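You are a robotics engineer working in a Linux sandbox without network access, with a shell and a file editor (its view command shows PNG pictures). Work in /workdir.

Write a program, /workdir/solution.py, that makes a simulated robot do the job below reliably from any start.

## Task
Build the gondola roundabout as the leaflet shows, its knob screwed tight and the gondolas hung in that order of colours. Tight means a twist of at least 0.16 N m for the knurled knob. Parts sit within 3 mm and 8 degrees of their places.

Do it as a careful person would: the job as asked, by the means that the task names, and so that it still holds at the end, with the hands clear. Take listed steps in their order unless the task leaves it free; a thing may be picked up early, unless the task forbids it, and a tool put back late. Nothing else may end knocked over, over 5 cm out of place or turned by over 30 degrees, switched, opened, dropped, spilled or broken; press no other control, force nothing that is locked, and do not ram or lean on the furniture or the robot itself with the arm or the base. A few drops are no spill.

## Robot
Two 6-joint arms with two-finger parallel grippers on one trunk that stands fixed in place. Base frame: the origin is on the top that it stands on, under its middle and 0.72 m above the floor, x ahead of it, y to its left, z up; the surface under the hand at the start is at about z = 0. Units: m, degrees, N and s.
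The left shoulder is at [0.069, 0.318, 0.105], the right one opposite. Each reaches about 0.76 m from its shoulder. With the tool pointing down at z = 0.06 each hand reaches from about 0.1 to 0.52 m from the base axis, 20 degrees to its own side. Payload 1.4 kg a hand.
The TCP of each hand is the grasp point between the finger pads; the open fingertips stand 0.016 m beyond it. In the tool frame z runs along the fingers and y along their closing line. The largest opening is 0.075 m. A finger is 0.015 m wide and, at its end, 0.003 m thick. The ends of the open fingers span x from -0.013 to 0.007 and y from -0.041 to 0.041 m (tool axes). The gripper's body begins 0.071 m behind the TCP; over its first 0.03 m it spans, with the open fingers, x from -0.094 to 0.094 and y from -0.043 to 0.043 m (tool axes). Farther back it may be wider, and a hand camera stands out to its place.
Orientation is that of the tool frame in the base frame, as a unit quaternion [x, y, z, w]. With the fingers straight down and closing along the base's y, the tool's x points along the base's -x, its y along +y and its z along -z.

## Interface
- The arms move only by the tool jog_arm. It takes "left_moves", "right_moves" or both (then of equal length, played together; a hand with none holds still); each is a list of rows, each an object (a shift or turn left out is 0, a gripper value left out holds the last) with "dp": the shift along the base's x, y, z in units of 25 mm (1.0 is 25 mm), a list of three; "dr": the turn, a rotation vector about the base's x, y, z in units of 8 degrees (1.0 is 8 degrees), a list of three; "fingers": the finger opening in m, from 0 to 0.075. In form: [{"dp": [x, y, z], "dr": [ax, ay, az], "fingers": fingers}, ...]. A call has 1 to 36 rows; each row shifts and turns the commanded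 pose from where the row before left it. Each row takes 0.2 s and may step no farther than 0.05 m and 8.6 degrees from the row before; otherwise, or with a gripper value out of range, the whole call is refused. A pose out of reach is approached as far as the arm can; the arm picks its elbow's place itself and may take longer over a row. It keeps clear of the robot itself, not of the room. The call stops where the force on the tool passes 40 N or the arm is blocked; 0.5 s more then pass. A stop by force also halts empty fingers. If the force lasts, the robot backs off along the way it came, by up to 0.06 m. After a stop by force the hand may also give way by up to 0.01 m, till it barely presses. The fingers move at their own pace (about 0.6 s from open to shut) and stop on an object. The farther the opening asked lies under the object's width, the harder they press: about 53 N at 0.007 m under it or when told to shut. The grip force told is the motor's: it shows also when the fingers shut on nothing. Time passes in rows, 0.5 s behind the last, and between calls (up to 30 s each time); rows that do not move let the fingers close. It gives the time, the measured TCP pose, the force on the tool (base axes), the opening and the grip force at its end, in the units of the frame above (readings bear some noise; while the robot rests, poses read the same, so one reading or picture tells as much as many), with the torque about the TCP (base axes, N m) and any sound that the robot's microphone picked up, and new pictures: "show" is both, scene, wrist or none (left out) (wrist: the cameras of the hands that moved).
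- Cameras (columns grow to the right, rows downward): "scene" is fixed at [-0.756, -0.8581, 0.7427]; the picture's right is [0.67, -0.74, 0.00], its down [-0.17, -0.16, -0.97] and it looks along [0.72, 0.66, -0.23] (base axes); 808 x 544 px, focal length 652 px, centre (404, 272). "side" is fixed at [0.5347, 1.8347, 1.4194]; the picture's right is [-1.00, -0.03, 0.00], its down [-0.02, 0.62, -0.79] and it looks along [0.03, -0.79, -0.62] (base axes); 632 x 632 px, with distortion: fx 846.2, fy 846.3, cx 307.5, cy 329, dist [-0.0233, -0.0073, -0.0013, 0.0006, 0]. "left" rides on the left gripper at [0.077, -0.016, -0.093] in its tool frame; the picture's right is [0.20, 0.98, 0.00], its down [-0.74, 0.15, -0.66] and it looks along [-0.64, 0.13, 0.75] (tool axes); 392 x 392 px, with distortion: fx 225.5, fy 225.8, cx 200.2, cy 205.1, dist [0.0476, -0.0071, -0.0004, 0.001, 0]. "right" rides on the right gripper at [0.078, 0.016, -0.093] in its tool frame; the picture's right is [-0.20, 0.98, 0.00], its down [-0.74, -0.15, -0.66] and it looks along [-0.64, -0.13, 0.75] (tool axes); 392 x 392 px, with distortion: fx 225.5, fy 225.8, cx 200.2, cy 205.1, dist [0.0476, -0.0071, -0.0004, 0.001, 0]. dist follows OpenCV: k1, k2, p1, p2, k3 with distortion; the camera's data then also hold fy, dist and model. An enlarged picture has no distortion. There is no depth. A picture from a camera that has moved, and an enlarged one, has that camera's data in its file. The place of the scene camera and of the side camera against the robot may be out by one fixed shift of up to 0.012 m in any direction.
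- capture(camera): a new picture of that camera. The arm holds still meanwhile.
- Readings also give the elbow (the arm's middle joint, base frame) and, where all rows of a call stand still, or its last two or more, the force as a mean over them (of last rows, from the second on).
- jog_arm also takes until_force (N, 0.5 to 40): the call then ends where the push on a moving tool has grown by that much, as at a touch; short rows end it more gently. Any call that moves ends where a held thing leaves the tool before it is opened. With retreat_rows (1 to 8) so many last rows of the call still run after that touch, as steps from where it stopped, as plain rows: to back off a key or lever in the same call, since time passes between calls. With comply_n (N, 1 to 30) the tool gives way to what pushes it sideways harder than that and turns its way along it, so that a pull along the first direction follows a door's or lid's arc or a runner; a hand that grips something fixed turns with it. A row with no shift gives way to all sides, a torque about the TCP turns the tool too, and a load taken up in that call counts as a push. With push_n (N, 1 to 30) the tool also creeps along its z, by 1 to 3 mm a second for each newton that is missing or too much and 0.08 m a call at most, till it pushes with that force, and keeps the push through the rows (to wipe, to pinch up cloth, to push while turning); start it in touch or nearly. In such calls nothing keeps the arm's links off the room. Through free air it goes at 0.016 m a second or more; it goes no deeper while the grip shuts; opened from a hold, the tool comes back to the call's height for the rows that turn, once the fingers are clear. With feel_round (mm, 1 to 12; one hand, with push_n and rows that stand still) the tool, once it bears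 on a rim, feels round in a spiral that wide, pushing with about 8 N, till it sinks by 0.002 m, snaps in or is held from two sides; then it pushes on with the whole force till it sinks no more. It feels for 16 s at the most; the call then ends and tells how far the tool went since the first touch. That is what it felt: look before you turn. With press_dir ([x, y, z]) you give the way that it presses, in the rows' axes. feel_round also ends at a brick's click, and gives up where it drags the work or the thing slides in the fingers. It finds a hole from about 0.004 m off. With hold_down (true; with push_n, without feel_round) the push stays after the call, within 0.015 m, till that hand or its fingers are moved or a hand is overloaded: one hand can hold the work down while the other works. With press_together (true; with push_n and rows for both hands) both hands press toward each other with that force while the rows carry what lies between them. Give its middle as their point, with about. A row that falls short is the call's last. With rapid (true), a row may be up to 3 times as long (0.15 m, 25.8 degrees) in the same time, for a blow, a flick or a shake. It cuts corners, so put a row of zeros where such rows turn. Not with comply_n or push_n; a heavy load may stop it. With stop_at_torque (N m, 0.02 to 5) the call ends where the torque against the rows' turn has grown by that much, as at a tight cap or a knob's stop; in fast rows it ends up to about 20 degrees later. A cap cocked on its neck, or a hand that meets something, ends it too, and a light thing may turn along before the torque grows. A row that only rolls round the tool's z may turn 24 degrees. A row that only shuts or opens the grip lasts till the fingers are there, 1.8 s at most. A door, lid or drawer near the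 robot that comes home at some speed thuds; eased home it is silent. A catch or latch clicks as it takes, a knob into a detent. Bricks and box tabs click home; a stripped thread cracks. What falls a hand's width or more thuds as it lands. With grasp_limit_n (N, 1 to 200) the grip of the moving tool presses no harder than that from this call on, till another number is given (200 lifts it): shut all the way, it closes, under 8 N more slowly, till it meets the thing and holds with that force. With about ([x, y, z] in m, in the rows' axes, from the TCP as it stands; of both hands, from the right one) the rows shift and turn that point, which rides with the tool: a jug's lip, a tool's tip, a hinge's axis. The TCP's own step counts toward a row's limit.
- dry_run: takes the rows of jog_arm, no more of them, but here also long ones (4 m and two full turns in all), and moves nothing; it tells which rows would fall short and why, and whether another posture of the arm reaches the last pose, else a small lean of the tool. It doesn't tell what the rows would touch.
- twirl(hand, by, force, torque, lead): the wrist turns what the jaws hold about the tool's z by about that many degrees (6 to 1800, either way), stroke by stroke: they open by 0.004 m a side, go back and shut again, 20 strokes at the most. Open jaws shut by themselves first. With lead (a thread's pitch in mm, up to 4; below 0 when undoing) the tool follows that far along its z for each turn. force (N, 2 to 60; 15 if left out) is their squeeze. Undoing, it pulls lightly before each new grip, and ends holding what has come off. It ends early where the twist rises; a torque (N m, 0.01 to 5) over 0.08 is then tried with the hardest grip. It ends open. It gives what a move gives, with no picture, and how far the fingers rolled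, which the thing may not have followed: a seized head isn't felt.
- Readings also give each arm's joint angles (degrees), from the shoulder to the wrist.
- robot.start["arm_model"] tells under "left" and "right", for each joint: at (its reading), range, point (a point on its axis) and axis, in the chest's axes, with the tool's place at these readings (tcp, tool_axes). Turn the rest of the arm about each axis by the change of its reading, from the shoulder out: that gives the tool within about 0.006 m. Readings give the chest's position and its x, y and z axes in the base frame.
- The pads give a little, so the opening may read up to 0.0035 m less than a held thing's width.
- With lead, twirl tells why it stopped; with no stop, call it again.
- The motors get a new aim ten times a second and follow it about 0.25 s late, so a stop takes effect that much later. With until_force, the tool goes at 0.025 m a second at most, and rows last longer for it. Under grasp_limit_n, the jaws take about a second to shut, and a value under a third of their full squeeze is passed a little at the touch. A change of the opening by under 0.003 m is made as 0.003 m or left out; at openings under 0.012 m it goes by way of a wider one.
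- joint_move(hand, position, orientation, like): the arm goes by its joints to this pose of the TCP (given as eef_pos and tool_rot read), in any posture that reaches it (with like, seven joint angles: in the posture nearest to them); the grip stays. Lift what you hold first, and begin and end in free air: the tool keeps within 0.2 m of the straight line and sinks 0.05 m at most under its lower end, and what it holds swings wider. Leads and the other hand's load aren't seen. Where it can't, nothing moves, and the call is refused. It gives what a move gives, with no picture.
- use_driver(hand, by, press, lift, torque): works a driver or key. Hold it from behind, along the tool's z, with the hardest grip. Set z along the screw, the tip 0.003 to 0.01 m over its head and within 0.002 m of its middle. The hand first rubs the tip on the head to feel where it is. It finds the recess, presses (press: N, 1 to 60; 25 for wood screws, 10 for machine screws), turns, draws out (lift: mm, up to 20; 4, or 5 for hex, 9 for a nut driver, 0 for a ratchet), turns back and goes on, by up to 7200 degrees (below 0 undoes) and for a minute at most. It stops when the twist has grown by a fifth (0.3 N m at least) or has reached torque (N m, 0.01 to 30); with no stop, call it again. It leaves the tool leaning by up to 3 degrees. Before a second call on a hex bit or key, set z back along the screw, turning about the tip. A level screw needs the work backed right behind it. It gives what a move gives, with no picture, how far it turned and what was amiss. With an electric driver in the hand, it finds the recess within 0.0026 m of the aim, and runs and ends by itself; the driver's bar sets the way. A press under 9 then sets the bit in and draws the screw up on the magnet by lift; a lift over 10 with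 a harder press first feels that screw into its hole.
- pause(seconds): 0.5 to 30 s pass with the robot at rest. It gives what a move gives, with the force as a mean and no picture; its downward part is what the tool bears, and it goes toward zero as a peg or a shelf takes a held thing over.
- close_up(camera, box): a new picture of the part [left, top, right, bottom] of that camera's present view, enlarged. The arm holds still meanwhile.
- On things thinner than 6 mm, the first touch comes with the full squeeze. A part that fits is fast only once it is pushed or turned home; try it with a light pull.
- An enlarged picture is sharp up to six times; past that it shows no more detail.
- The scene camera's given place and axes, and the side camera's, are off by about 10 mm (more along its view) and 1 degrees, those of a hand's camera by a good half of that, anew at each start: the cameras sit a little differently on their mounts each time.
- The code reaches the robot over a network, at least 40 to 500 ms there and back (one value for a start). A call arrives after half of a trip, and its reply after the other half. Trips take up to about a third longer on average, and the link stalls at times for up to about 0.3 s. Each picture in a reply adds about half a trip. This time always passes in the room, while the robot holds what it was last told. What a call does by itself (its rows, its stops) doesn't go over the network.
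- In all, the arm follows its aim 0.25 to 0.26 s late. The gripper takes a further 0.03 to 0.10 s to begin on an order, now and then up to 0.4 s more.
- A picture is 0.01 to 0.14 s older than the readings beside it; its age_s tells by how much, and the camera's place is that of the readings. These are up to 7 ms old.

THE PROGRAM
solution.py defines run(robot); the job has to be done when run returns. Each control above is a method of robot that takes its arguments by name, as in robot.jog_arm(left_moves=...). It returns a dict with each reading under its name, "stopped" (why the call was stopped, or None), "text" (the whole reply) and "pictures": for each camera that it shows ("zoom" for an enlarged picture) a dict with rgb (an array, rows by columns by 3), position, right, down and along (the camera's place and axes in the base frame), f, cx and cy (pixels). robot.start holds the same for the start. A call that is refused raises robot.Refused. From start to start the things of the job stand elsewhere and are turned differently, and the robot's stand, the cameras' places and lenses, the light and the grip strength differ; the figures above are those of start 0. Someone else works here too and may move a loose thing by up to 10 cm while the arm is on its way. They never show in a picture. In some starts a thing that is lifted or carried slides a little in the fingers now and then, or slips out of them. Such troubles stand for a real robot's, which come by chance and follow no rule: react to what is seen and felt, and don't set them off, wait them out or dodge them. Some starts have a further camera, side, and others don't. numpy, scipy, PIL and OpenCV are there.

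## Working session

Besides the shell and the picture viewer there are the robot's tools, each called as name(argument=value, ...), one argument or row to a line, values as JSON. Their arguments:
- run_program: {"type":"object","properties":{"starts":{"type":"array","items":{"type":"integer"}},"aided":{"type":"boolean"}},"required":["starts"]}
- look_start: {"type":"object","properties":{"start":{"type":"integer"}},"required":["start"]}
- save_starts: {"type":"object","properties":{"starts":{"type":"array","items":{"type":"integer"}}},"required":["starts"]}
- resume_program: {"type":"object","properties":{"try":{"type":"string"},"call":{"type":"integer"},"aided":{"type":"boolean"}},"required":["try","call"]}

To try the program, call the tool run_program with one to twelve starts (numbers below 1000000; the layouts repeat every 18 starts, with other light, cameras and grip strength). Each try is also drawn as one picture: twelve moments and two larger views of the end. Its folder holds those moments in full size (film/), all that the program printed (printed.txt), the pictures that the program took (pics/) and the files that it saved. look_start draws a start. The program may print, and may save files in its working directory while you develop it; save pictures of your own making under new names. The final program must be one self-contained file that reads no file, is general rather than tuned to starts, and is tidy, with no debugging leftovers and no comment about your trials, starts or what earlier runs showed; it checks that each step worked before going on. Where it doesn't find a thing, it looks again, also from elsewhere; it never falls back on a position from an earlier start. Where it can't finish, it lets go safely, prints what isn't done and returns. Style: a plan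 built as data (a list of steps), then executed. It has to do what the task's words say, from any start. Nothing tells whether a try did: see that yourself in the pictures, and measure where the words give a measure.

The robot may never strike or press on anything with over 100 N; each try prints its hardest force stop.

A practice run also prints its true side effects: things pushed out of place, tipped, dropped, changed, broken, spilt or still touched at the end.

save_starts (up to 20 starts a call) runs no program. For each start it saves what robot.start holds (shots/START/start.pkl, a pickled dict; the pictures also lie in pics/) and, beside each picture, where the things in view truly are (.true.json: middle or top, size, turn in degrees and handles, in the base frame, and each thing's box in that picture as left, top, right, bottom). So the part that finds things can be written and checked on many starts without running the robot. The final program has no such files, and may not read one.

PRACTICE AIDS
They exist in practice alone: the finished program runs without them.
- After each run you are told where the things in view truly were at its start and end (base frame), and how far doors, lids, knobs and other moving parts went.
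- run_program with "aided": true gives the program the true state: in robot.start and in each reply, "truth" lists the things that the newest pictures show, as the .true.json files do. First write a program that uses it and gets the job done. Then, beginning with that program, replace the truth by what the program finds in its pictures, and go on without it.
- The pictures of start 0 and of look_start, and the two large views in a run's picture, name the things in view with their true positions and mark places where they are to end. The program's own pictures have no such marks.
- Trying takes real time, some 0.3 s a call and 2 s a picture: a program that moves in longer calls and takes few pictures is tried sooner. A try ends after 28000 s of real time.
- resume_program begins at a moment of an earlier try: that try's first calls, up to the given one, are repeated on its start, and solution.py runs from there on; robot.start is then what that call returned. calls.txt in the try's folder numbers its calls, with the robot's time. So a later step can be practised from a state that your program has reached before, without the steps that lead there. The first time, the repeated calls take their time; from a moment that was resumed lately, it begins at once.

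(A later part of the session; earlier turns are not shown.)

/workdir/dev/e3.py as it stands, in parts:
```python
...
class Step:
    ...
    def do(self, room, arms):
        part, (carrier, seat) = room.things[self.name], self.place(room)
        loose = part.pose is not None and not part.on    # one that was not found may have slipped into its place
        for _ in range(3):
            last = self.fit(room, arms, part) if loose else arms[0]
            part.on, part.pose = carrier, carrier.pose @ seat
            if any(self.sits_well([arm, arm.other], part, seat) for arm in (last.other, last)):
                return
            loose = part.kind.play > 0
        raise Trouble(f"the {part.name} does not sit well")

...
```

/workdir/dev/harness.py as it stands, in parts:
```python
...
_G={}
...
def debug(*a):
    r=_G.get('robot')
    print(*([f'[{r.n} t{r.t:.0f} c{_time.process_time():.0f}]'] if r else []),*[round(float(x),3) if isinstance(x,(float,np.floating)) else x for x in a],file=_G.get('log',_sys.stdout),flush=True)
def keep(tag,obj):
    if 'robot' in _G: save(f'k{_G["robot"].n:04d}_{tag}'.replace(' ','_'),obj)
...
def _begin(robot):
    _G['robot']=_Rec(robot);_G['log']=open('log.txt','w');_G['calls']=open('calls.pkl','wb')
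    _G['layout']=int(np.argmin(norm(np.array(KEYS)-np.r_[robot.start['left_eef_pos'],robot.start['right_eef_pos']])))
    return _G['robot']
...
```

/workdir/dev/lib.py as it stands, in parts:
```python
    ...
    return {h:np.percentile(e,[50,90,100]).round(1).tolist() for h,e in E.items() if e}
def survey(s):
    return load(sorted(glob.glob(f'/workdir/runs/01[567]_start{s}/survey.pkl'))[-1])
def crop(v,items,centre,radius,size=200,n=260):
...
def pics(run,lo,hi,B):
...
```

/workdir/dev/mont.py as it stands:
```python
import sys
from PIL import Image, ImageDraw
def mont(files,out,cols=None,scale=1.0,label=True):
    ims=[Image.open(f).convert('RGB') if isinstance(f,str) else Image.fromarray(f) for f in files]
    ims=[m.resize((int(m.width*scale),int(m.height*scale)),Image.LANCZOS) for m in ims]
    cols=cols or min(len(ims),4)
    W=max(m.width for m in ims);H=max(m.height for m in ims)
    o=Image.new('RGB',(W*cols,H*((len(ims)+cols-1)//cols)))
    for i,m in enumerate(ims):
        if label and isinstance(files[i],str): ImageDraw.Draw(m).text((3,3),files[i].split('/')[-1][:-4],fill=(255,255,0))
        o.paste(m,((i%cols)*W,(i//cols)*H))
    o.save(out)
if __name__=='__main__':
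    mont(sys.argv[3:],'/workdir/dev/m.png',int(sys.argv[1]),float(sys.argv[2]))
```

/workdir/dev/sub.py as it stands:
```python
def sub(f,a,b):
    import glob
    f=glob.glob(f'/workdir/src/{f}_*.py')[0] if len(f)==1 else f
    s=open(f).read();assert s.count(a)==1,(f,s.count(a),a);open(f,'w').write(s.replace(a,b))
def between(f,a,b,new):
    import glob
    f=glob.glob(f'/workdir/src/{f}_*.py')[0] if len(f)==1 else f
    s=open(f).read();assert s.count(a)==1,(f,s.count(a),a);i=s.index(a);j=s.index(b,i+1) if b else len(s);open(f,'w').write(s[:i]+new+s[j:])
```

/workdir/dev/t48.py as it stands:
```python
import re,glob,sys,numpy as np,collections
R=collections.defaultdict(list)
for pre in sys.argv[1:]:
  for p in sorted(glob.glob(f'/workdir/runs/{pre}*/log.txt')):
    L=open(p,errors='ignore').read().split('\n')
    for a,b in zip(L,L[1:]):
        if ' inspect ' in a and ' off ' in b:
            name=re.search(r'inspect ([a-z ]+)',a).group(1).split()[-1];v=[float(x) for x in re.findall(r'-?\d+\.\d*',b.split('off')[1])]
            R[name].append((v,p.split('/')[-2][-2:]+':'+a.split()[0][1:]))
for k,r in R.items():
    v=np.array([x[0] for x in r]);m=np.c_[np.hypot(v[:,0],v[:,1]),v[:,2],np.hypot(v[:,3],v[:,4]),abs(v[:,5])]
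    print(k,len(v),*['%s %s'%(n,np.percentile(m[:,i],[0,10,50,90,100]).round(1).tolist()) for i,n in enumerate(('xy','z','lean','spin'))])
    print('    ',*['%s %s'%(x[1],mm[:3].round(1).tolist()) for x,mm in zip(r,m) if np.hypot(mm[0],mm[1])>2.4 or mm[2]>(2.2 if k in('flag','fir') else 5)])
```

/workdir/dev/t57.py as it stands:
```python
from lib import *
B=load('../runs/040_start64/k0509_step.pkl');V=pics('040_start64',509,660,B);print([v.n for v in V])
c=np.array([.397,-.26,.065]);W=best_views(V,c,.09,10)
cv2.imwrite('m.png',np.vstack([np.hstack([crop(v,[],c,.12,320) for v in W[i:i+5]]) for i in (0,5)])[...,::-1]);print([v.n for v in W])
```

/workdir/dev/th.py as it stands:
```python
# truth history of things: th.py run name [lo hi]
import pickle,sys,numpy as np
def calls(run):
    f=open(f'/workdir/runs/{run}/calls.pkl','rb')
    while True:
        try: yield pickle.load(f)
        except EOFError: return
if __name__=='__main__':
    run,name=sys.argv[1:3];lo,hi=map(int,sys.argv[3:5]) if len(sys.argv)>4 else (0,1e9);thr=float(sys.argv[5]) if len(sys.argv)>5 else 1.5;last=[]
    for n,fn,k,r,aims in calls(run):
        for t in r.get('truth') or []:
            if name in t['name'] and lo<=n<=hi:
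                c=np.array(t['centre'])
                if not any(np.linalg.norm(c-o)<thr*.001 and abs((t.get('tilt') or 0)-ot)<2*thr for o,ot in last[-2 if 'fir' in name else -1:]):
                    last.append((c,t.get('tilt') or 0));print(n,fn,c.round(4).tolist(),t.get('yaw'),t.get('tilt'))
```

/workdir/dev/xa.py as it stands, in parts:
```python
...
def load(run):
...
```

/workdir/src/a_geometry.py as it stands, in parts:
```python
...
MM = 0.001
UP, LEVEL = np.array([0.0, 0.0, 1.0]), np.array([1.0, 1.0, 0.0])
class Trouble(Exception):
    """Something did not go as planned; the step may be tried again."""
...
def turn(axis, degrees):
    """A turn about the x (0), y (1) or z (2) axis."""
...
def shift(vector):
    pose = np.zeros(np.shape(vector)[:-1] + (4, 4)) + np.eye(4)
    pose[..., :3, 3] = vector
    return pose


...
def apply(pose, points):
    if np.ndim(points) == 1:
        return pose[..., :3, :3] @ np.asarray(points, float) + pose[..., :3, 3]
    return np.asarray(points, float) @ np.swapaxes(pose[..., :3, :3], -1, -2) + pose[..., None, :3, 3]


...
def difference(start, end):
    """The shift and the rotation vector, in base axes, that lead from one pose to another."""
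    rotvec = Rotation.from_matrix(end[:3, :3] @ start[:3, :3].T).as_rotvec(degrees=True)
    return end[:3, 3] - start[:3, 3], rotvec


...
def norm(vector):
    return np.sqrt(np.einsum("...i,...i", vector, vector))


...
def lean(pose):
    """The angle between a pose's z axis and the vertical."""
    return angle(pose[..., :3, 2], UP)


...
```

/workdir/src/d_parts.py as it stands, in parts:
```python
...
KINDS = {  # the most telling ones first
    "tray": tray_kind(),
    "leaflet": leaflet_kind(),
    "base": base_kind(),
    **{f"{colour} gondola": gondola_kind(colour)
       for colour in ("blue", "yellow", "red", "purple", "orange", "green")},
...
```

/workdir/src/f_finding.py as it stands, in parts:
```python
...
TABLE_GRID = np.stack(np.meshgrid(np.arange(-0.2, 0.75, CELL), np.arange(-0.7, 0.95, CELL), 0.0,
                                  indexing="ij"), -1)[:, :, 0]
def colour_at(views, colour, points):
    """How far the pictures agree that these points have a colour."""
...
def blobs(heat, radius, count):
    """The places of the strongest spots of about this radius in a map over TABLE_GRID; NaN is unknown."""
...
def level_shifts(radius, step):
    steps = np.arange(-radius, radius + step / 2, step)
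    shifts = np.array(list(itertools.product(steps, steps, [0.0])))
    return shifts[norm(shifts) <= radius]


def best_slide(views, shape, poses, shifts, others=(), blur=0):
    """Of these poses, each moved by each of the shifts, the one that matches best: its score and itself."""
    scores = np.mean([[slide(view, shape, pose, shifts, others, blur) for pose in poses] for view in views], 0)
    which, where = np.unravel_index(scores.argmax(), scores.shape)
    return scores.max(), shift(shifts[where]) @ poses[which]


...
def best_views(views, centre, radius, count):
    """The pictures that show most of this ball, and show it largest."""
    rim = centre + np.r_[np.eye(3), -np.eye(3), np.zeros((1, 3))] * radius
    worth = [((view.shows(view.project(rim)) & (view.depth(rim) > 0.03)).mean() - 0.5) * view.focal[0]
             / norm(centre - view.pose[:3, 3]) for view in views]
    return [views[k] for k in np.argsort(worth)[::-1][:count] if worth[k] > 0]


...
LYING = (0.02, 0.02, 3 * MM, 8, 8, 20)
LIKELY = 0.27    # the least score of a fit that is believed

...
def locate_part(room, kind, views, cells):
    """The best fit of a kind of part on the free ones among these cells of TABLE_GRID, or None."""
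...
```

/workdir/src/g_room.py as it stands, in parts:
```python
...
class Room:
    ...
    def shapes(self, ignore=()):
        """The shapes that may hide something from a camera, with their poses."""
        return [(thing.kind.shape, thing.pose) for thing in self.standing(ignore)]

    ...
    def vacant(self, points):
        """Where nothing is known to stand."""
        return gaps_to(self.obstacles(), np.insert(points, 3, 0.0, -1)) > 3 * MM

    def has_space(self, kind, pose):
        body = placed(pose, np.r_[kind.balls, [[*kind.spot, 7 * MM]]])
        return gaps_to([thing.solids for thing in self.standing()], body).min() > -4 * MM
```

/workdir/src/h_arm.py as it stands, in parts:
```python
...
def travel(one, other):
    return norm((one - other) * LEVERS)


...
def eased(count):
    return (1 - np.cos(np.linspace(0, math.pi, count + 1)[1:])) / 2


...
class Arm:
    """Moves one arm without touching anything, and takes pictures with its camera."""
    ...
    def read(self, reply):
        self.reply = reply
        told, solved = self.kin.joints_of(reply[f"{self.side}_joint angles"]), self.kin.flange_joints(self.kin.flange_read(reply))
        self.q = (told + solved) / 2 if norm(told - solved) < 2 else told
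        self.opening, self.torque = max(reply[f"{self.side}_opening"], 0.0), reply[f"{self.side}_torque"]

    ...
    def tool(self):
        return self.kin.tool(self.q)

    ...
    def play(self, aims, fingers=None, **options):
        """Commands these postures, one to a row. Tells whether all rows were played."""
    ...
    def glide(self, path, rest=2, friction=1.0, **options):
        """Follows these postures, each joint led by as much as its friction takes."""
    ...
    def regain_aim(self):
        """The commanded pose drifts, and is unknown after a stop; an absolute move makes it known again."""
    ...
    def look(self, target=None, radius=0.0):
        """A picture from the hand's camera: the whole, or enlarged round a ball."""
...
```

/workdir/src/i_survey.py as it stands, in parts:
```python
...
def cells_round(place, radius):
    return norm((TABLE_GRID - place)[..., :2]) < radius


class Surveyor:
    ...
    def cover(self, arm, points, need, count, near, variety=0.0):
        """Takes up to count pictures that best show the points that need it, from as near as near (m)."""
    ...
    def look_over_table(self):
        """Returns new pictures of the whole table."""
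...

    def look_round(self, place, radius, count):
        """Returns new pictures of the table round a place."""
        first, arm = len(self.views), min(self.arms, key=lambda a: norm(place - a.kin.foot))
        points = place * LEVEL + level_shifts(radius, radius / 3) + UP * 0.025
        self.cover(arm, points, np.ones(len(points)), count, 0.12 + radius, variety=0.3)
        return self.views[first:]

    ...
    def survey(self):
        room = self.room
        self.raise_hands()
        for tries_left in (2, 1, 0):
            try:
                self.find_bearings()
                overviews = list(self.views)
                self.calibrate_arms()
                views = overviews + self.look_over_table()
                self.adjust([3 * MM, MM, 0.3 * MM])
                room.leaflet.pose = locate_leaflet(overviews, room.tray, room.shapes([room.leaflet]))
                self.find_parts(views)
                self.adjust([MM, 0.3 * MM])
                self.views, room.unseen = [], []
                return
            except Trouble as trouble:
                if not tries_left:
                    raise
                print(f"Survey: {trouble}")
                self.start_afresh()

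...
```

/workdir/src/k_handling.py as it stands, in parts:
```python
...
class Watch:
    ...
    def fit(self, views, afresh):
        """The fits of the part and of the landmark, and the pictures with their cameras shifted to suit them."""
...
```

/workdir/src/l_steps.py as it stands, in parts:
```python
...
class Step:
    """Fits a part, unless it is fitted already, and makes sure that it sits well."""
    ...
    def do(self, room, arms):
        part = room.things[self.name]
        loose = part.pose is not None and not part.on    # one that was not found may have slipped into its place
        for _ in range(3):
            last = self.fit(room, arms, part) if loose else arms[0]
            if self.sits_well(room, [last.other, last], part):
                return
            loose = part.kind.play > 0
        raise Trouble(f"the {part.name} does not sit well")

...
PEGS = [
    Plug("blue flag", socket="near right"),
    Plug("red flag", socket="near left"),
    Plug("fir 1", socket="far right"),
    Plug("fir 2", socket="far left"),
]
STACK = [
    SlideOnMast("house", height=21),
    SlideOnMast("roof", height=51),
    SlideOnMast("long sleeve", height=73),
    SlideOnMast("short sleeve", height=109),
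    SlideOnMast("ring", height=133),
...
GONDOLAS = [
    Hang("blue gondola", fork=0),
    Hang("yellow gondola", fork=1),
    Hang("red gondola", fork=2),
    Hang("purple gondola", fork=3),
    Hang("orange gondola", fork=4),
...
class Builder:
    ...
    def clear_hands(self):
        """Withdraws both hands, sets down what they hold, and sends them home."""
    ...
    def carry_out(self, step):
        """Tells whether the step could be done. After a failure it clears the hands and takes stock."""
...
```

View /workdir/dev/m.png

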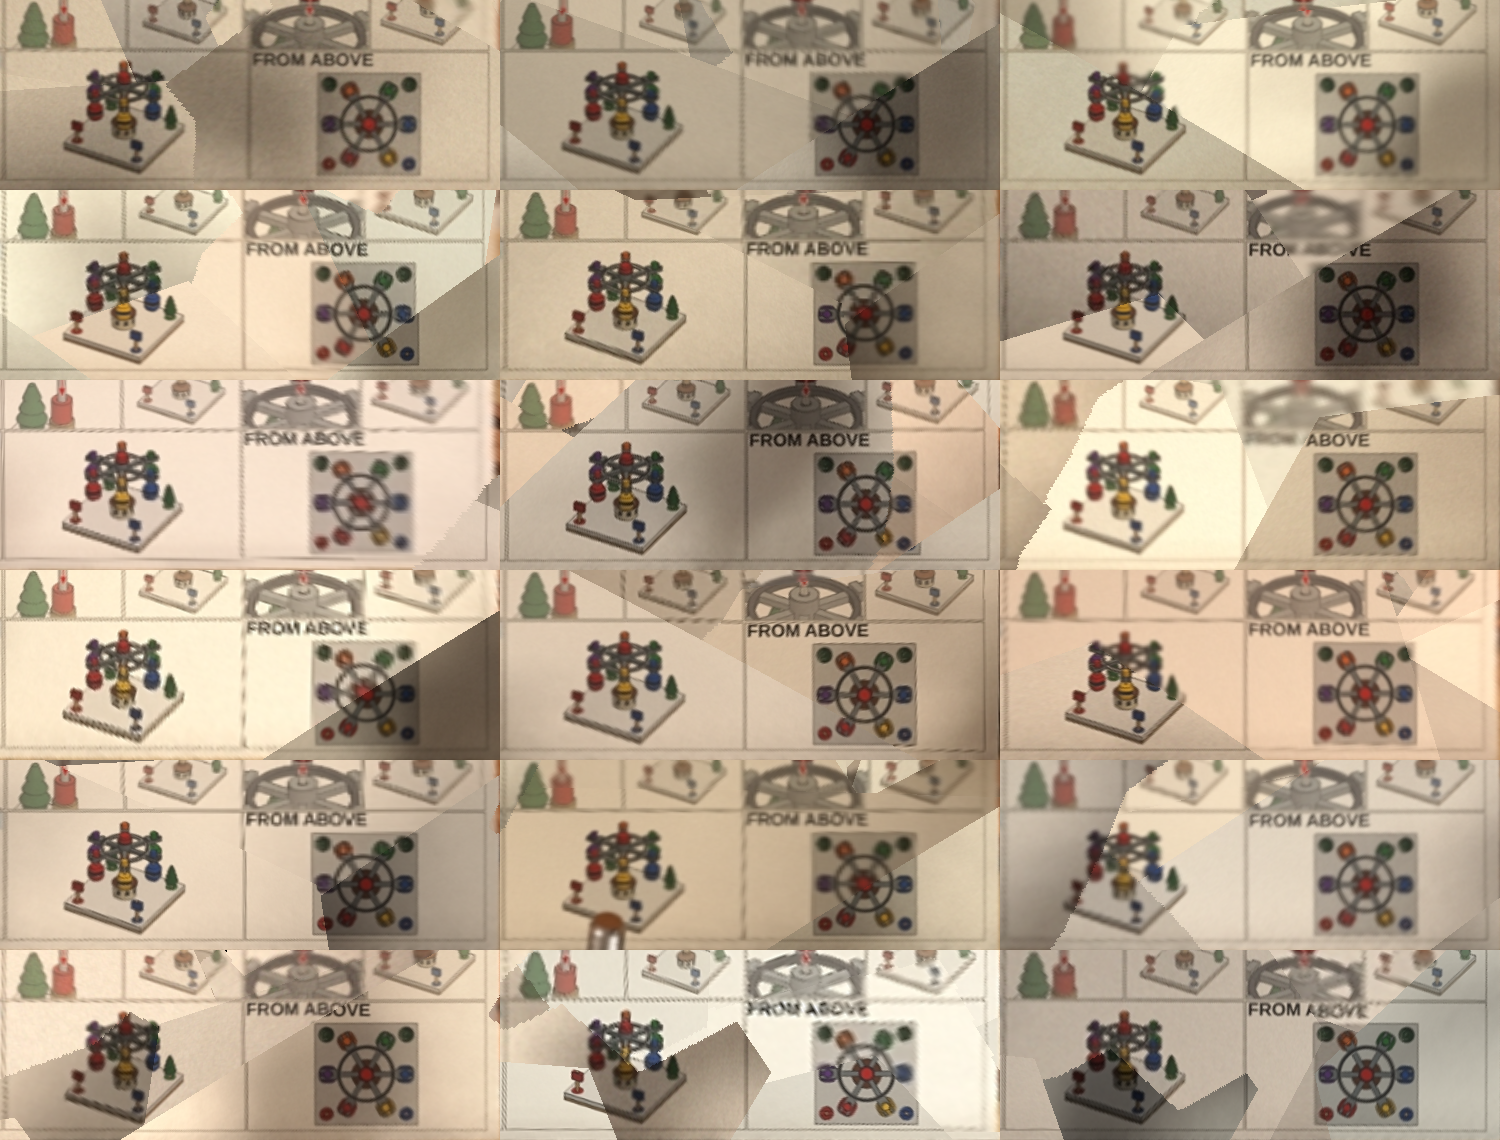

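```bash
cd /workdir/runs/040_start64; ls pics/*.json | wc -l; ls pics/*.json | sed 's/pics.//;s/.json//' | sort -n | awk -F_ '$1>490 && $1<600' | tr '\n' ' '; echo; sed -n 505,525p calls.txt | cut -c1-80; cd ../../dev; python -c "
from th import *
print([n for n,fn,k,r,a in calls('040_start64') if fn=='capture' and 490<n<600])"
```

```text
374
491_zoom 493_zoom 494_zoom 496_zoom 497_zoom 504_zoom 507_zoom 515_zoom 525_zoom 526_zoom 529_zoom 530_zoom 533_zoom 534_zoom 536_zoom 537_zoom 545_zoom 549_zoom 553_zoom 570_left 575_left 579_left 582_left 586_left 589_left 592_left 596_left 
505 986.7 s jog_arm
506 988.7 s jog_arm
507 989.8 s joint_move
508 992.6 s jog_arm
509 993.5 s joint_move
510 994.5 s joint_move
511 998.0 s jog_arm
512 999.1 s jog_arm
513 1000.1 s joint_move
514 1003.4 s jog_arm
515 1004.3 s jog_arm
516 1005.9 s joint_move
517 1010.7 s jog_arm
518 1010.9 s capture
519 1012.0 s joint_move
520 1015.1 s jog_arm
521 1017.7 s jog_arm
522 1017.9 s capture
523 1019.0 s joint_move
524 1021.8 s jog_arm
525 1024.3 s jog_arm
[518, 522, 526, 529, 533, 536, 539, 543, 547, 552, 555, 559, 563, 567, 571, 574, 579, 583, 587, 591, 595, 598]
```

```bash
cd /workdir/dev; python - <<'E'
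from sub import *
between('lib.py','def pics(',None,'''def pics(run,lo,hi,B):
    out=[];R=[];last=None
    for n,fn,k,r,aims in calls(run):
        if 'left_joint angles' in r: last=r
        if fn=='capture': R.append((n,k['camera'],last))
    fs=sorted(glob.glob(f'/workdir/runs/{run}/pics/*_[lr]*t.json'),key=lambda f:int(f.split('/')[-1].split('_')[0]))[4:];assert len(fs)==len(R),(len(fs),len(R))
    for f,(n,side,r) in zip(fs,R):
        if lo<=n<=hi:
            p=json.load(open(f));p['rgb']=cv2.imread(f[:-4]+'png')[...,::-1]
            for a in B.arms:a.read(r)
            arm=B.arms[side=='right'];arm.robot=type('R',(),dict(capture=lambda s,camera:dict(pictures={camera:p})))();v=arm.look();v.n=n;arm.robot=None;out.append(v)
    return out
''')
E
rm m.png; python t57.py
```

```text
[518, 522, 526, 529, 533, 536, 539, 543, 547, 552, 555, 559, 563, 567, 571, 574, 579, 583, 587, 591, 595, 598, 601, 605, 609, 612, 616, 620, 624, 627, 630, 635, 639, 642, 645, 649, 653, 656]
[642, 552, 579, 587, 574, 656, 591, 583, 635, 559]
```

View /workdir/dev/m.png

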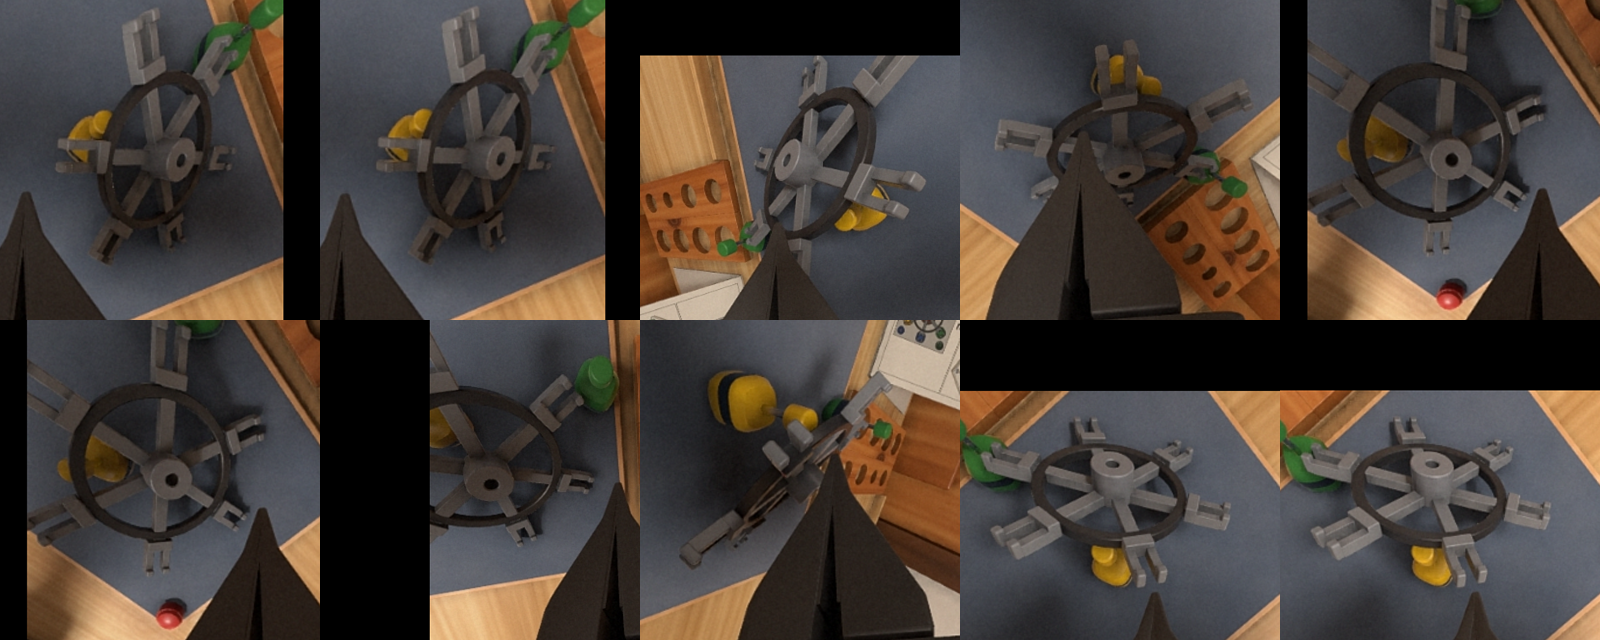

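```bash
cd /workdir/dev; cat > t57.py <<'E'
from lib import *
B=load('../runs/040_start64/k0679_step.pkl');room=B.room;kind=KINDS['wheel']
for lo,hi in ((509,576),(600,660),(680,745)):
  V=pics('040_start64',lo,hi,B)
  for h in (.02,.04,.06,.08):
    pts=TABLE_GRID+UP*h;heat=np.where(room.vacant(pts),colour_at(V,kind.colour,pts),np.nan)
    print(h,(blobs(heat,.06,4)[:,:2]/MM).round().tolist(),(blobs(heat,.02,4)[:,:2]/MM).round().tolist())
E
time python t57.py
```

```text
0.02 [[410.0, -250.0], [65.0, -240.0], [65.0, 245.0], [70.0, 370.0]] [[90.0, -365.0], [65.0, 390.0], [65.0, 225.0], [745.0, 560.0]]
0.04 [[405.0, -250.0], [745.0, 565.0], [70.0, 240.0], [650.0, -45.0]] [[75.0, 400.0], [70.0, 220.0], [55.0, -205.0], [105.0, -355.0]]
0.06 [[395.0, -255.0], [635.0, -50.0], [75.0, 240.0], [745.0, 570.0]] [[55.0, -200.0], [80.0, 415.0], [75.0, 215.0], [675.0, 520.0]]
0.08 [[620.0, -45.0], [390.0, -255.0], [80.0, 235.0], [90.0, 415.0]] [[55.0, -195.0], [95.0, 730.0], [115.0, -385.0], [85.0, 420.0]]
0.02 [[410.0, -250.0], [60.0, 365.0], [65.0, -240.0], [70.0, 250.0]] [[85.0, -365.0], [75.0, 235.0], [60.0, 390.0], [65.0, -215.0]]
0.04 [[405.0, -250.0], [55.0, 375.0], [650.0, -50.0], [65.0, -230.0]] [[55.0, 400.0], [85.0, 250.0], [55.0, -205.0], [395.0, 235.0]]
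0.06 [[400.0, -255.0], [635.0, -50.0], [55.0, 385.0], [60.0, -215.0]] [[55.0, -200.0], [50.0, 410.0], [385.0, 230.0], [105.0, -390.0]]
0.08 [[565.0, 635.0], [620.0, -45.0], [390.0, -255.0], [50.0, 400.0]] [[55.0, -195.0], [115.0, -385.0], [745.0, 335.0], [40.0, 420.0]]
0.02 [[410.0, -260.0], [65.0, -240.0], [70.0, 245.0], [75.0, 360.0]] [[95.0, -360.0], [70.0, 370.0], [745.0, 570.0], [65.0, -220.0]]
0.04 [[400.0, -255.0], [55.0, -700.0], [745.0, 570.0], [80.0, 245.0]] [[115.0, -355.0], [35.0, -700.0], [55.0, -205.0], [85.0, 360.0]]
0.06 [[395.0, -255.0], [55.0, -700.0], [85.0, 240.0], [575.0, -75.0]] [[55.0, -200.0], [70.0, 415.0], [680.0, 530.0], [85.0, 215.0]]
0.08 [[390.0, -250.0], [95.0, 235.0], [55.0, -700.0], [570.0, -80.0]] [[55.0, -195.0], [80.0, 420.0], [95.0, 210.0], [50.0, -700.0]]
real	0m3.008s
user	0m2.728s
sys	0m0.173s
```

```bash
cd /workdir/dev; cat > e6.py <<'E'
from sub import *
sub('f','''LIKELY = 0.27 ''','''TUMBLED = (0.02, 0.02, 0.02, 15, 15, 20)
LIKELY = 0.27 ''')
s=open('/workdir/src/f_finding.py').read().rstrip('\n')+'''


def fit_tumbled(room, kind, views, place):
    """The best fit of a part that may have any attitude, with its colour about at this place; or None."""
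    shape, others, near = kind.shape, room.shapes(), best_views(views, place, 0.7 * kind.shape.reach, 5)
    if len(near) < 2:
        return None
    tilts = np.degrees(np.arccos(np.linspace(1, 0.5 if shape.reach > 0.06 else -1, 130)))
    spins = np.arange(0, shape.period or 1, min(45, 700 / kind.radius))
    attitudes = (turn(2, 137.5 * np.arange(len(tilts))) @ turn(1, tilts) @ turn(2, spins[:, None])).reshape(-1, 4, 4)
    shifts = np.concatenate([level_shifts(0.018, 2 * MM) + UP * up for up in np.arange(-16, 17, 2) * MM])
    slid = [best_slide(near[:3], shape, [pose], shifts, others, 2) for pose in shift(place) @ attitudes @ shift(-kind.spot)]
    fits = [fit(near, shape, pose, TUMBLED, others, tolerance=3 * MM, count=150, rounds=7)
            for _, pose in sorted(slid, key=lambda entry: -entry[0])[:12]]
    return max((found for found in fits if room.has_space(kind, found.pose)), key=lambda found: found.score, default=None)


def locate_tumbled(room, kind, views, cells):
    """As locate_part, for a part that may lean against other things or lie on them."""
    best = None
    for height in (0.02, 0.045, 0.07, 0.095, 0.17):
        spots = TABLE_GRID + UP * height
        heat = np.where(cells & room.vacant(spots), colour_at(views, kind.colour, spots), np.nan)
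        for place in blobs(heat, min(kind.radius, 60) * MM, 2):
            found = fit_tumbled(room, kind, views, place + UP * height)
            if found and found.score > (best.score if best else 0.5 * LIKELY):
                best = found
        if best and best.score > kind.sure:
            break
    return best


'''
open('/workdir/src/f_finding.py','w').write(s)
E
python e6.py; cat > t57.py <<'E'
from lib import *
B=load('../runs/040_start64/k0679_step.pkl');room=B.room;kind=KINDS['wheel'];ims=[]
for lo,hi in ((509,576),(600,660),(680,745)):
  V=pics('040_start64',lo,hi,B);t0=time.time()
  f=locate_tumbled(room,kind,V,cells_round(UP,np.inf));print(f.score,f.edges,f.colour,apply(f.pose,kind.shape.middle),lean(f.pose),time.time()-t0)
  ims+=[crop(e.view,[(kind.shape,f.pose)],f.pose[:3,3],.11,320,700) for e in f.found[:2]]
cv2.imwrite('m.png',np.hstack(ims[:5])[...,::-1])
E
time python t57.py
```

```text
0.4204769943065615 0.45393215128301007 0.901732283464567 [ 0.403 -0.26   0.064] 33.906093742251805 50.566346168518066
0.34445099662842493 0.3671812654414682 0.9174603174603175 [ 0.402 -0.26   0.063] 33.67384924996336 49.84445524215698
0.30245900770205736 0.3246075339515569 0.9090243902439025 [ 0.402 -0.26   0.06 ] 33.72928029357085 49.18591499328613
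real	2m31.174s
user	2m16.605s
sys	0m0.254s
```

```bash
cd /workdir/dev; cat > e6.py <<'E'
from sub import *
between('i','    def look_round(','    def survey(','''    def look_round(self, place, radius):
        """Returns new pictures of what is round a place."""
        first, arm = len(self.views), min(self.arms, key=lambda a: norm(place - a.kin.foot))
        points = place + level_shifts(radius, radius / 3)
        self.cover(arm, points, np.ones(len(points)), 3, 0.12 + radius, variety=0.3)
        return self.views[first:]

    def examine(self, kind, place, tumbled):
        """The fit of a part in closer pictures of a place, or None. A resting pose is believed sooner than any other."""
        views = self.look_round(place, max(0.04, 0.7 * kind.shape.reach))
        found = locate_part(self.room, kind, views, cells_round(place, 0.06))
        found = found if found and found.score > LIKELY else None
        other = tumbled and fit_tumbled(self.room, kind, views, place)
        debug("examine", place, *[f and (round(float(f.score), 2), lean(f.pose).round(), apply(f.pose, kind.spot)) for f in (found, other)])  # dev
        return other if other and other.score > 1.15 * (found.score if found else LIKELY) else found

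    def find(self, part, views, locate, tumbled):
        """Looks for a part in these pictures. It takes a closer look when in doubt, or if the part may have tumbled."""
        kind, cells = part.kind, cells_round(UP, np.inf)
        for _ in range(2):
            found = locate(self.room, kind, views, cells)
            if found and (tumbled or found.score < min(kind.sure, 1.3 * LIKELY)):
                place = apply(found.pose, kind.spot)
                debug("doubt", part.name, found.score, place)  # dev
                cells, found = cells & ~cells_round(place, 0.03), self.examine(kind, place, tumbled)
                if not found:
                    continue
            part.pose = found and found.pose
            debug("found", part.name, found and (round(float(found.score), 2), found.pose[:3, 3], lean(found.pose).round()))  # dev
            break

    def missing(self):
        """The parts whose place is not known, the most telling ones first."""
        return [part for kind in KINDS.values() for part in self.room.parts if part.kind is kind and part.pose is None]

    def find_parts(self, views, tumbled=False):
        for part in self.missing():
            self.find(part, views, locate_part, tumbled)
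        if self.missing():
            views = self.look_over_table()
        for part in self.missing():
            self.find(part, views, locate_part, tumbled)
        for part in self.missing():
            self.find(part, self.views, locate_tumbled, True)

''')
sub('i','''        self.find_parts(views)
        self.views, room.unseen = [], []

''','''        self.find_parts(views, tumbled=True)
        self.views, room.unseen = [], []

''')
sub('l','''        part = room.things[self.name]
        loose = part.pose is not None and not part.on    # one that was not found may have slipped into its place
''','''        part, (carrier, seat) = room.things[self.name], self.place(room)
        lost = part.pose is None    # it may have slipped into its place
        loose = not (lost or part.on) and norm(difference(carrier.pose @ seat, part.pose)[0]) > 6 * MM
''')
E
python e6.py; cat build.py; cat > x17.py <<'E'
# stress test: lets go of parts at random moments in transit, to exercise the recovery
_rng=np.random.default_rng(int(_time.time()*1e3)%100000+_os.getpid());_dropped=set()
_deliver=deliver;_follow=Arm.follow
def deliver(arm,station):
    name=arm.load.name
    if name not in _dropped and _rng.random()<(0.7 if name in('knob','wheel') else 0.5 if 'gondola' in name else 0.3):
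        _dropped.add(name);_G['drop']=arm
    try: return _deliver(arm,station)
    finally: _G['drop']=None
def _follow2(self,route):
    if _G.get('drop') is not self: return _follow(self,route)
    self.regain_aim();Q=[self.q]+route
    Q=np.concatenate([a+np.outer(eased(int(max(travel(a,b)/.022,norm(a-b)/6.5))+2),b-a) for a,b in zip(Q,Q[1:])]);k=int(_rng.integers(len(Q)))
    self.glide(Q[:k+1],0);lost,self.load=self.load,None;debug('DROP',lost.name,apply(self.tool@self.load_in_tool,lost.kind.shape.middle),lean(self.tool@self.load_in_tool))
    self.play([self.aim]*4,min(self.opening+.014,.075));self.regain_aim()
    raise Trouble(f'the {lost.name} was dropped for the test')
Arm.follow=_follow2
def run(robot):
    robot=_begin(robot);b=Builder(robot)
    try:
        b.surveyor.survey()
        for step in [*PEGS,*STACK,*GONDOLAS,*map(Recheck,PEGS)]:
            if not b.carry_out(step):
                print('FAILED',step);debug('FAILED',step)
                if step in STACK[:6]: break
                if step.essential and b.room.things[step.name].pose is None and b.room.things[step.name] in b.room.parts: b.room.parts.remove(b.room.things[step.name])
                with suppress(Trouble): b.clear_hands()
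        b.clear_hands()
    except Exception: debug(_tb.format_exc());print('CRASH')
    keep('end',b)
Step.attempts=4
def print(*a,**k):
    import builtins
    if k or a[0] in('FAILED','CRASH'): builtins.print(*a,**k)
E
cd ..; grep -h "TROUBLE\|RETRY" runs/040_start{66,71,57,58,60,69}/log.txt; python dev/t48.py 040
```

```text
import glob,sys,re,dis,builtins,types
src=''.join(open(f).read() for f in sorted(glob.glob('/workdir/src/*.py')))
if sys.argv[1:]==['final']:
    out=''.join(l for l in src.splitlines(True) if not l.rstrip().endswith('# dev')).rstrip()+'\n'
else:
    out="import os\nos.environ['OPENBLAS_NUM_THREADS']='1'\n"+src+''.join(open('/workdir/dev/'+f+'.py').read()+'\n' for f in ['keys','harness']+sys.argv[1:])
code=compile(out,'solution.py','exec');G={'__name__':'__main__'};exec(code,G)
def walk(c):
    for i in dis.get_instructions(c):
        if i.opname=='LOAD_GLOBAL' and i.argval not in G and not hasattr(builtins,i.argval): print('UNDEFINED',i.argval,'in',c.co_name)
    for k in c.co_consts:
        if isinstance(k,types.CodeType): walk(k)
walk(code)
open('/workdir/solution.py','w').write(out);print(len(out.splitlines()),'lines')
[294 t606 c42] RETRY the fir 2 does not go in
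[320 t632 c43] RETRY the fir 2 does not go in
[345 t658 c44] RETRY the fir 2 does not go in
[334 t682 c53] TROUBLE the fir 2 is not where it should be
[534 t1035 c71] RETRY the ring and its place are not both to be seen
[568 t1088 c74] TROUBLE the wheel is not where it should be
[641 t1241 c78] TROUBLE the fingers did not close on the wheel
[740 t1442 c84] RETRY the wheel and its place are not both to be seen
[170 t473 c50] TROUBLE the blue flag slipped out of the left hand
[634 t1292 c71] RETRY the knob slipped out of the left hand
[634 t1292 c71] TROUBLE the knob slipped out of the left hand
[1157 t2076 c107] TROUBLE the orange gondola is not where it should be
flag 68 xy [0.0, 0.3, 0.7, 3.2, 3.6] z [-0.2, -0.1, 0.2, 0.8, 1.5] lean [0.1, 0.2, 0.4, 7.3, 10.7] spin [0.0, 0.1, 0.9, 2.2, 3.7]
     57:224 [3.2, 0.1, 7.2] 57:230 [3.0, 0.3, 6.5] 57:237 [3.4, 1.5, 6.4] 69:209 [2.9, 0.3, 6.6] 69:216 [2.8, 0.4, 6.9] 69:222 [3.2, 0.9, 10.7] 70:219 [3.5, 0.3, 8.0] 70:225 [3.3, 0.2, 7.5] 70:231 [3.4, 0.3, 7.4] 71:194 [3.4, 0.1, 8.8] 71:201 [3.6, 0.1, 7.9] 71:207 [3.5, 0.2, 7.5]
fir 56 xy [0.2, 0.3, 0.6, 0.9, 1.0] z [-0.4, -0.1, 0.2, 0.6, 0.9] lean [0.1, 0.2, 0.5, 1.6, 2.7] spin [0.0, 0.0, 0.0, 0.0, 0.0]
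     59:1360 [0.9, -0.4, 2.5] 66:1261 [0.7, 0.6, 2.4] 70:312 [0.3, -0.2, 2.7] 71:329 [0.5, -0.3, 2.4]
house 10 xy [0.1, 0.1, 0.4, 0.9, 1.2] z [-1.1, -0.5, -0.3, -0.0, 0.2] lean [0.1, 0.1, 0.4, 0.9, 1.1] spin [0.0, 0.0, 0.0, 0.0, 0.0]
    
roof 10 xy [0.1, 0.2, 0.6, 1.0, 1.4] z [-1.2, -0.9, -0.4, 0.3, 0.3] lean [0.1, 0.1, 0.3, 0.7, 1.4] spin [0.0, 0.0, 0.0, 0.0, 0.0]
    
sleeve 20 xy [0.1, 0.3, 0.8, 1.4, 2.5] z [-1.7, -0.7, -0.3, 0.2, 0.3] lean [0.0, 0.1, 0.3, 0.6, 1.1] spin [0.0, 0.0, 0.0, 0.0, 0.0]
     57:516 [2.5, -1.2, 1.1]
ring 10 xy [0.2, 0.3, 1.2, 1.5, 1.7] z [-1.2, -1.1, -0.3, 0.3, 0.4] lean [0.4, 0.4, 0.5, 1.6, 4.3] spin [0.0, 0.0, 0.0, 0.0, 0.0]
    
wheel 9 xy [0.4, 0.4, 0.8, 1.5, 1.7] z [-0.9, -0.8, -0.6, 0.2, 0.3] lean [0.1, 0.1, 0.1, 0.2, 0.2] spin [0.1, 0.2, 0.3, 1.7, 3.6]
    
knob 19 xy [0.1, 0.2, 0.7, 2.4, 4.8] z [-3.1, -1.9, -0.9, 0.3, 0.5] lean [0.5, 0.9, 2.1, 4.0, 4.9] spin [0.0, 0.0, 0.0, 0.0, 0.0]
     57:841 [4.8, -0.4, 2.1] 58:744 [1.1, -3.1, 2.4] 60:788 [2.9, -0.8, 0.9] 71:1006 [2.3, -1.9, 0.5]
gondola 112 xy [0.3, 0.6, 1.5, 5.0, 23.7] z [-3.8, -0.9, -0.6, -0.3, 4.6] lean [0.0, 0.2, 0.6, 1.3, 5.3] spin [0.0, 0.0, 0.4, 2.9, 17.5]
     57:1235 [2.8, -0.9, 1.2] 57:1333 [7.0, -0.5, 0.8] 57:1340 [6.3, -0.7, 3.0] 57:1346 [3.9, -2.0, 2.4] 57:1504 [8.6, 4.6, 1.8] 57:1563 [2.5, -0.7, 0.6] 57:1570 [3.2, 0.0, 1.3] 57:1578 [11.7, -3.8, 1.7] 57:1587 [7.8, -3.3, 1.4] 57:1594 [6.4, -0.3, 0.7] 59:1172 [6.7, -2.0, 1.2] 59:1178 [5.2, -1.3, 5.3] 59:1185 [6.5, -0.2, 1.2] 59:1227 [3.2, -1.0, 0.5] 59:1395 [11.3, -0.8, 1.3] 60:1360 [2.6, -0.5, 0.8] 66:1238 [4.4, -1.4, 1.1] 69:1385 [2.6, -0.9, 0.4] 70:1071 [1.1, -2.2, 0.4] 70:1116 [23.7, -1.3, 2.4] 71:1396 [2.9, -0.4, 0.5] 71:1415 [5.1, -1.0, 0.6]
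```

```bash
cd /workdir/dev; grep -h "inspect .*gondola" ../runs/040_start57/log.txt ../runs/040_start59/log.txt ../runs/040_start70/log.txt | grep -E "^\[(1333|1340|1504|1578|1587|1594|1172|1178|1185|1395|1116) " | sed 's/np.float64//g'; W=6 S=270 python t49.py 57:1333 57:1504 57:1578 59:1172 59:1185 59:1395 70:1116 57:1594 59:1178
```

```text
[1333 t2439 c135] inspect purple gondola 0.672 0.55 0.894 [-1.9 -1.  -3.2] [(-0.04), (-0.04)]
[1340 t2453 c136] inspect purple gondola 0.649 0.489 1.052 [0.9 0.9 3.1] [(-0.02), (-0.07)]
[1504 t2707 c166] inspect green gondola 0.662 0.338 0.579 [-0.2  1.8  3.9] [(-0.45), (-0.09)]
[1578 t2860 c180] inspect purple gondola 0.616 0.492 1.052 [ 2.3 -1.9 -5.1] [(-0.02), (0.02)]
[1587 t2883 c184] inspect purple gondola 0.437 0.356 0.407 [-0.6  2.7  5.4] [(-0.02), (-0.1)]
[1594 t2899 c185] inspect purple gondola 0.674 0.515 0.609 [-1.6 -1.5 -3. ] [(-0.07), (-0.04)]
[1172 t2487 c162] inspect purple gondola 0.689 0.402 0.495 [-0.1 -0.5 -3.6] [(-0.05), (-0.13)]
[1178 t2498 c163] inspect purple gondola 0.668 0.437 0.642 [-1.   0.1  2.9] [(-0.04), (-0.12)]
[1185 t2509 c165] inspect purple gondola 0.723 0.476 0.848 [-0.1  0.2 -0.4] [(-0.0), (-0.13)]
[1395 t2949 c198] inspect purple gondola 0.546 0.537 0.938 [-0.1 -0.2  3.9] [(-0.05), (-0.09)]
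[1116 t2000 c125] inspect purple gondola 0.703 0.32 0.874 [  2.1   0.5 -17.4] [(-0.0), (-0.46)]
57:1333 cos 0.80 [array([-1.5,  0.7,  1.3]), array([ 2.2, -0.4, -0.3])] part 0.67 0.68 [264, 285] mark 0.55 0.48 [293, 422] [-6.03, 3.37, -0.83] mm [-0.83, 0.37, 3.2] deg
57:1504 cos 0.46 [array([ 1.1, -2. , -1.8]), array([-0.8, -0.8, -0.9])] part 0.66 0.69 [298, 322] mark 0.34 0.35 [275, 188] [-3.0, -8.29, 4.66] mm [-1.18, -1.48, -3.91] deg
57:1578 cos 0.62 [array([-0. , -2.6,  5.8]), array([ 2.3, -4.9, -1.8])] part 0.62 0.73 [131, 171] mark 0.49 0.45 [469, 373] [-11.33, -3.41, -4.3] mm [-1.88, -0.09, 5.17] deg
59:1172 cos -0.72 [array([-3. ,  0.1,  0. ]), array([ 0.3,  1.6, -0.5])] part 0.69 0.75 [206, 323] mark 0.40 0.32 [191, 205] [-4.86, -5.24, -2.37] mm [-1.44, -0.04, 3.67] deg
59:1185 cos -0.21 [array([-0.6,  0.3, -0.1]), array([ 0.1, -1.1, -1. ])] part 0.72 0.77 [222, 324] mark 0.48 0.33 [463, 215] [-4.51, -4.83, -0.45] mm [0.55, 1.03, 0.42] deg
59:1395 cos 0.76 [array([ 2.9,  0.5, -1.1]), array([-0.7,  3.6,  4.9])] part 0.55 0.68 [248, 170] mark 0.54 0.42 [428, 322] [9.87, 4.64, -0.78] mm [-1.25, -0.09, -3.9] deg
70:1116 cos -0.17 [array([-1.1,  1.3, -2.3]), array([-0.5,  1.2, -0.5])] part 0.70 0.73 [259, 277] mark 0.32 0.23 [404, 295] [-22.33, 2.0, -2.28] mm [-2.84, -2.26, 17.32] deg
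57:1594 cos 0.79 [array([-0.1, -1.9,  5.1]), array([0.1, 0.3, 3.1])] part 0.67 0.75 [295, 232] mark 0.52 0.45 [295, 192] [-6.56, 2.0, -0.37] mm [0.13, 0.68, 2.96] deg
59:1178 cos -0.25 [array([-1.3,  0.8,  0.1]), array([ 0.1, -1. , -1.1])] part 0.67 0.67 [207, 307] mark 0.44 0.37 [301, 213] [-1.87, -8.39, -1.27] mm [-4.91, 1.71, -2.95] deg
```

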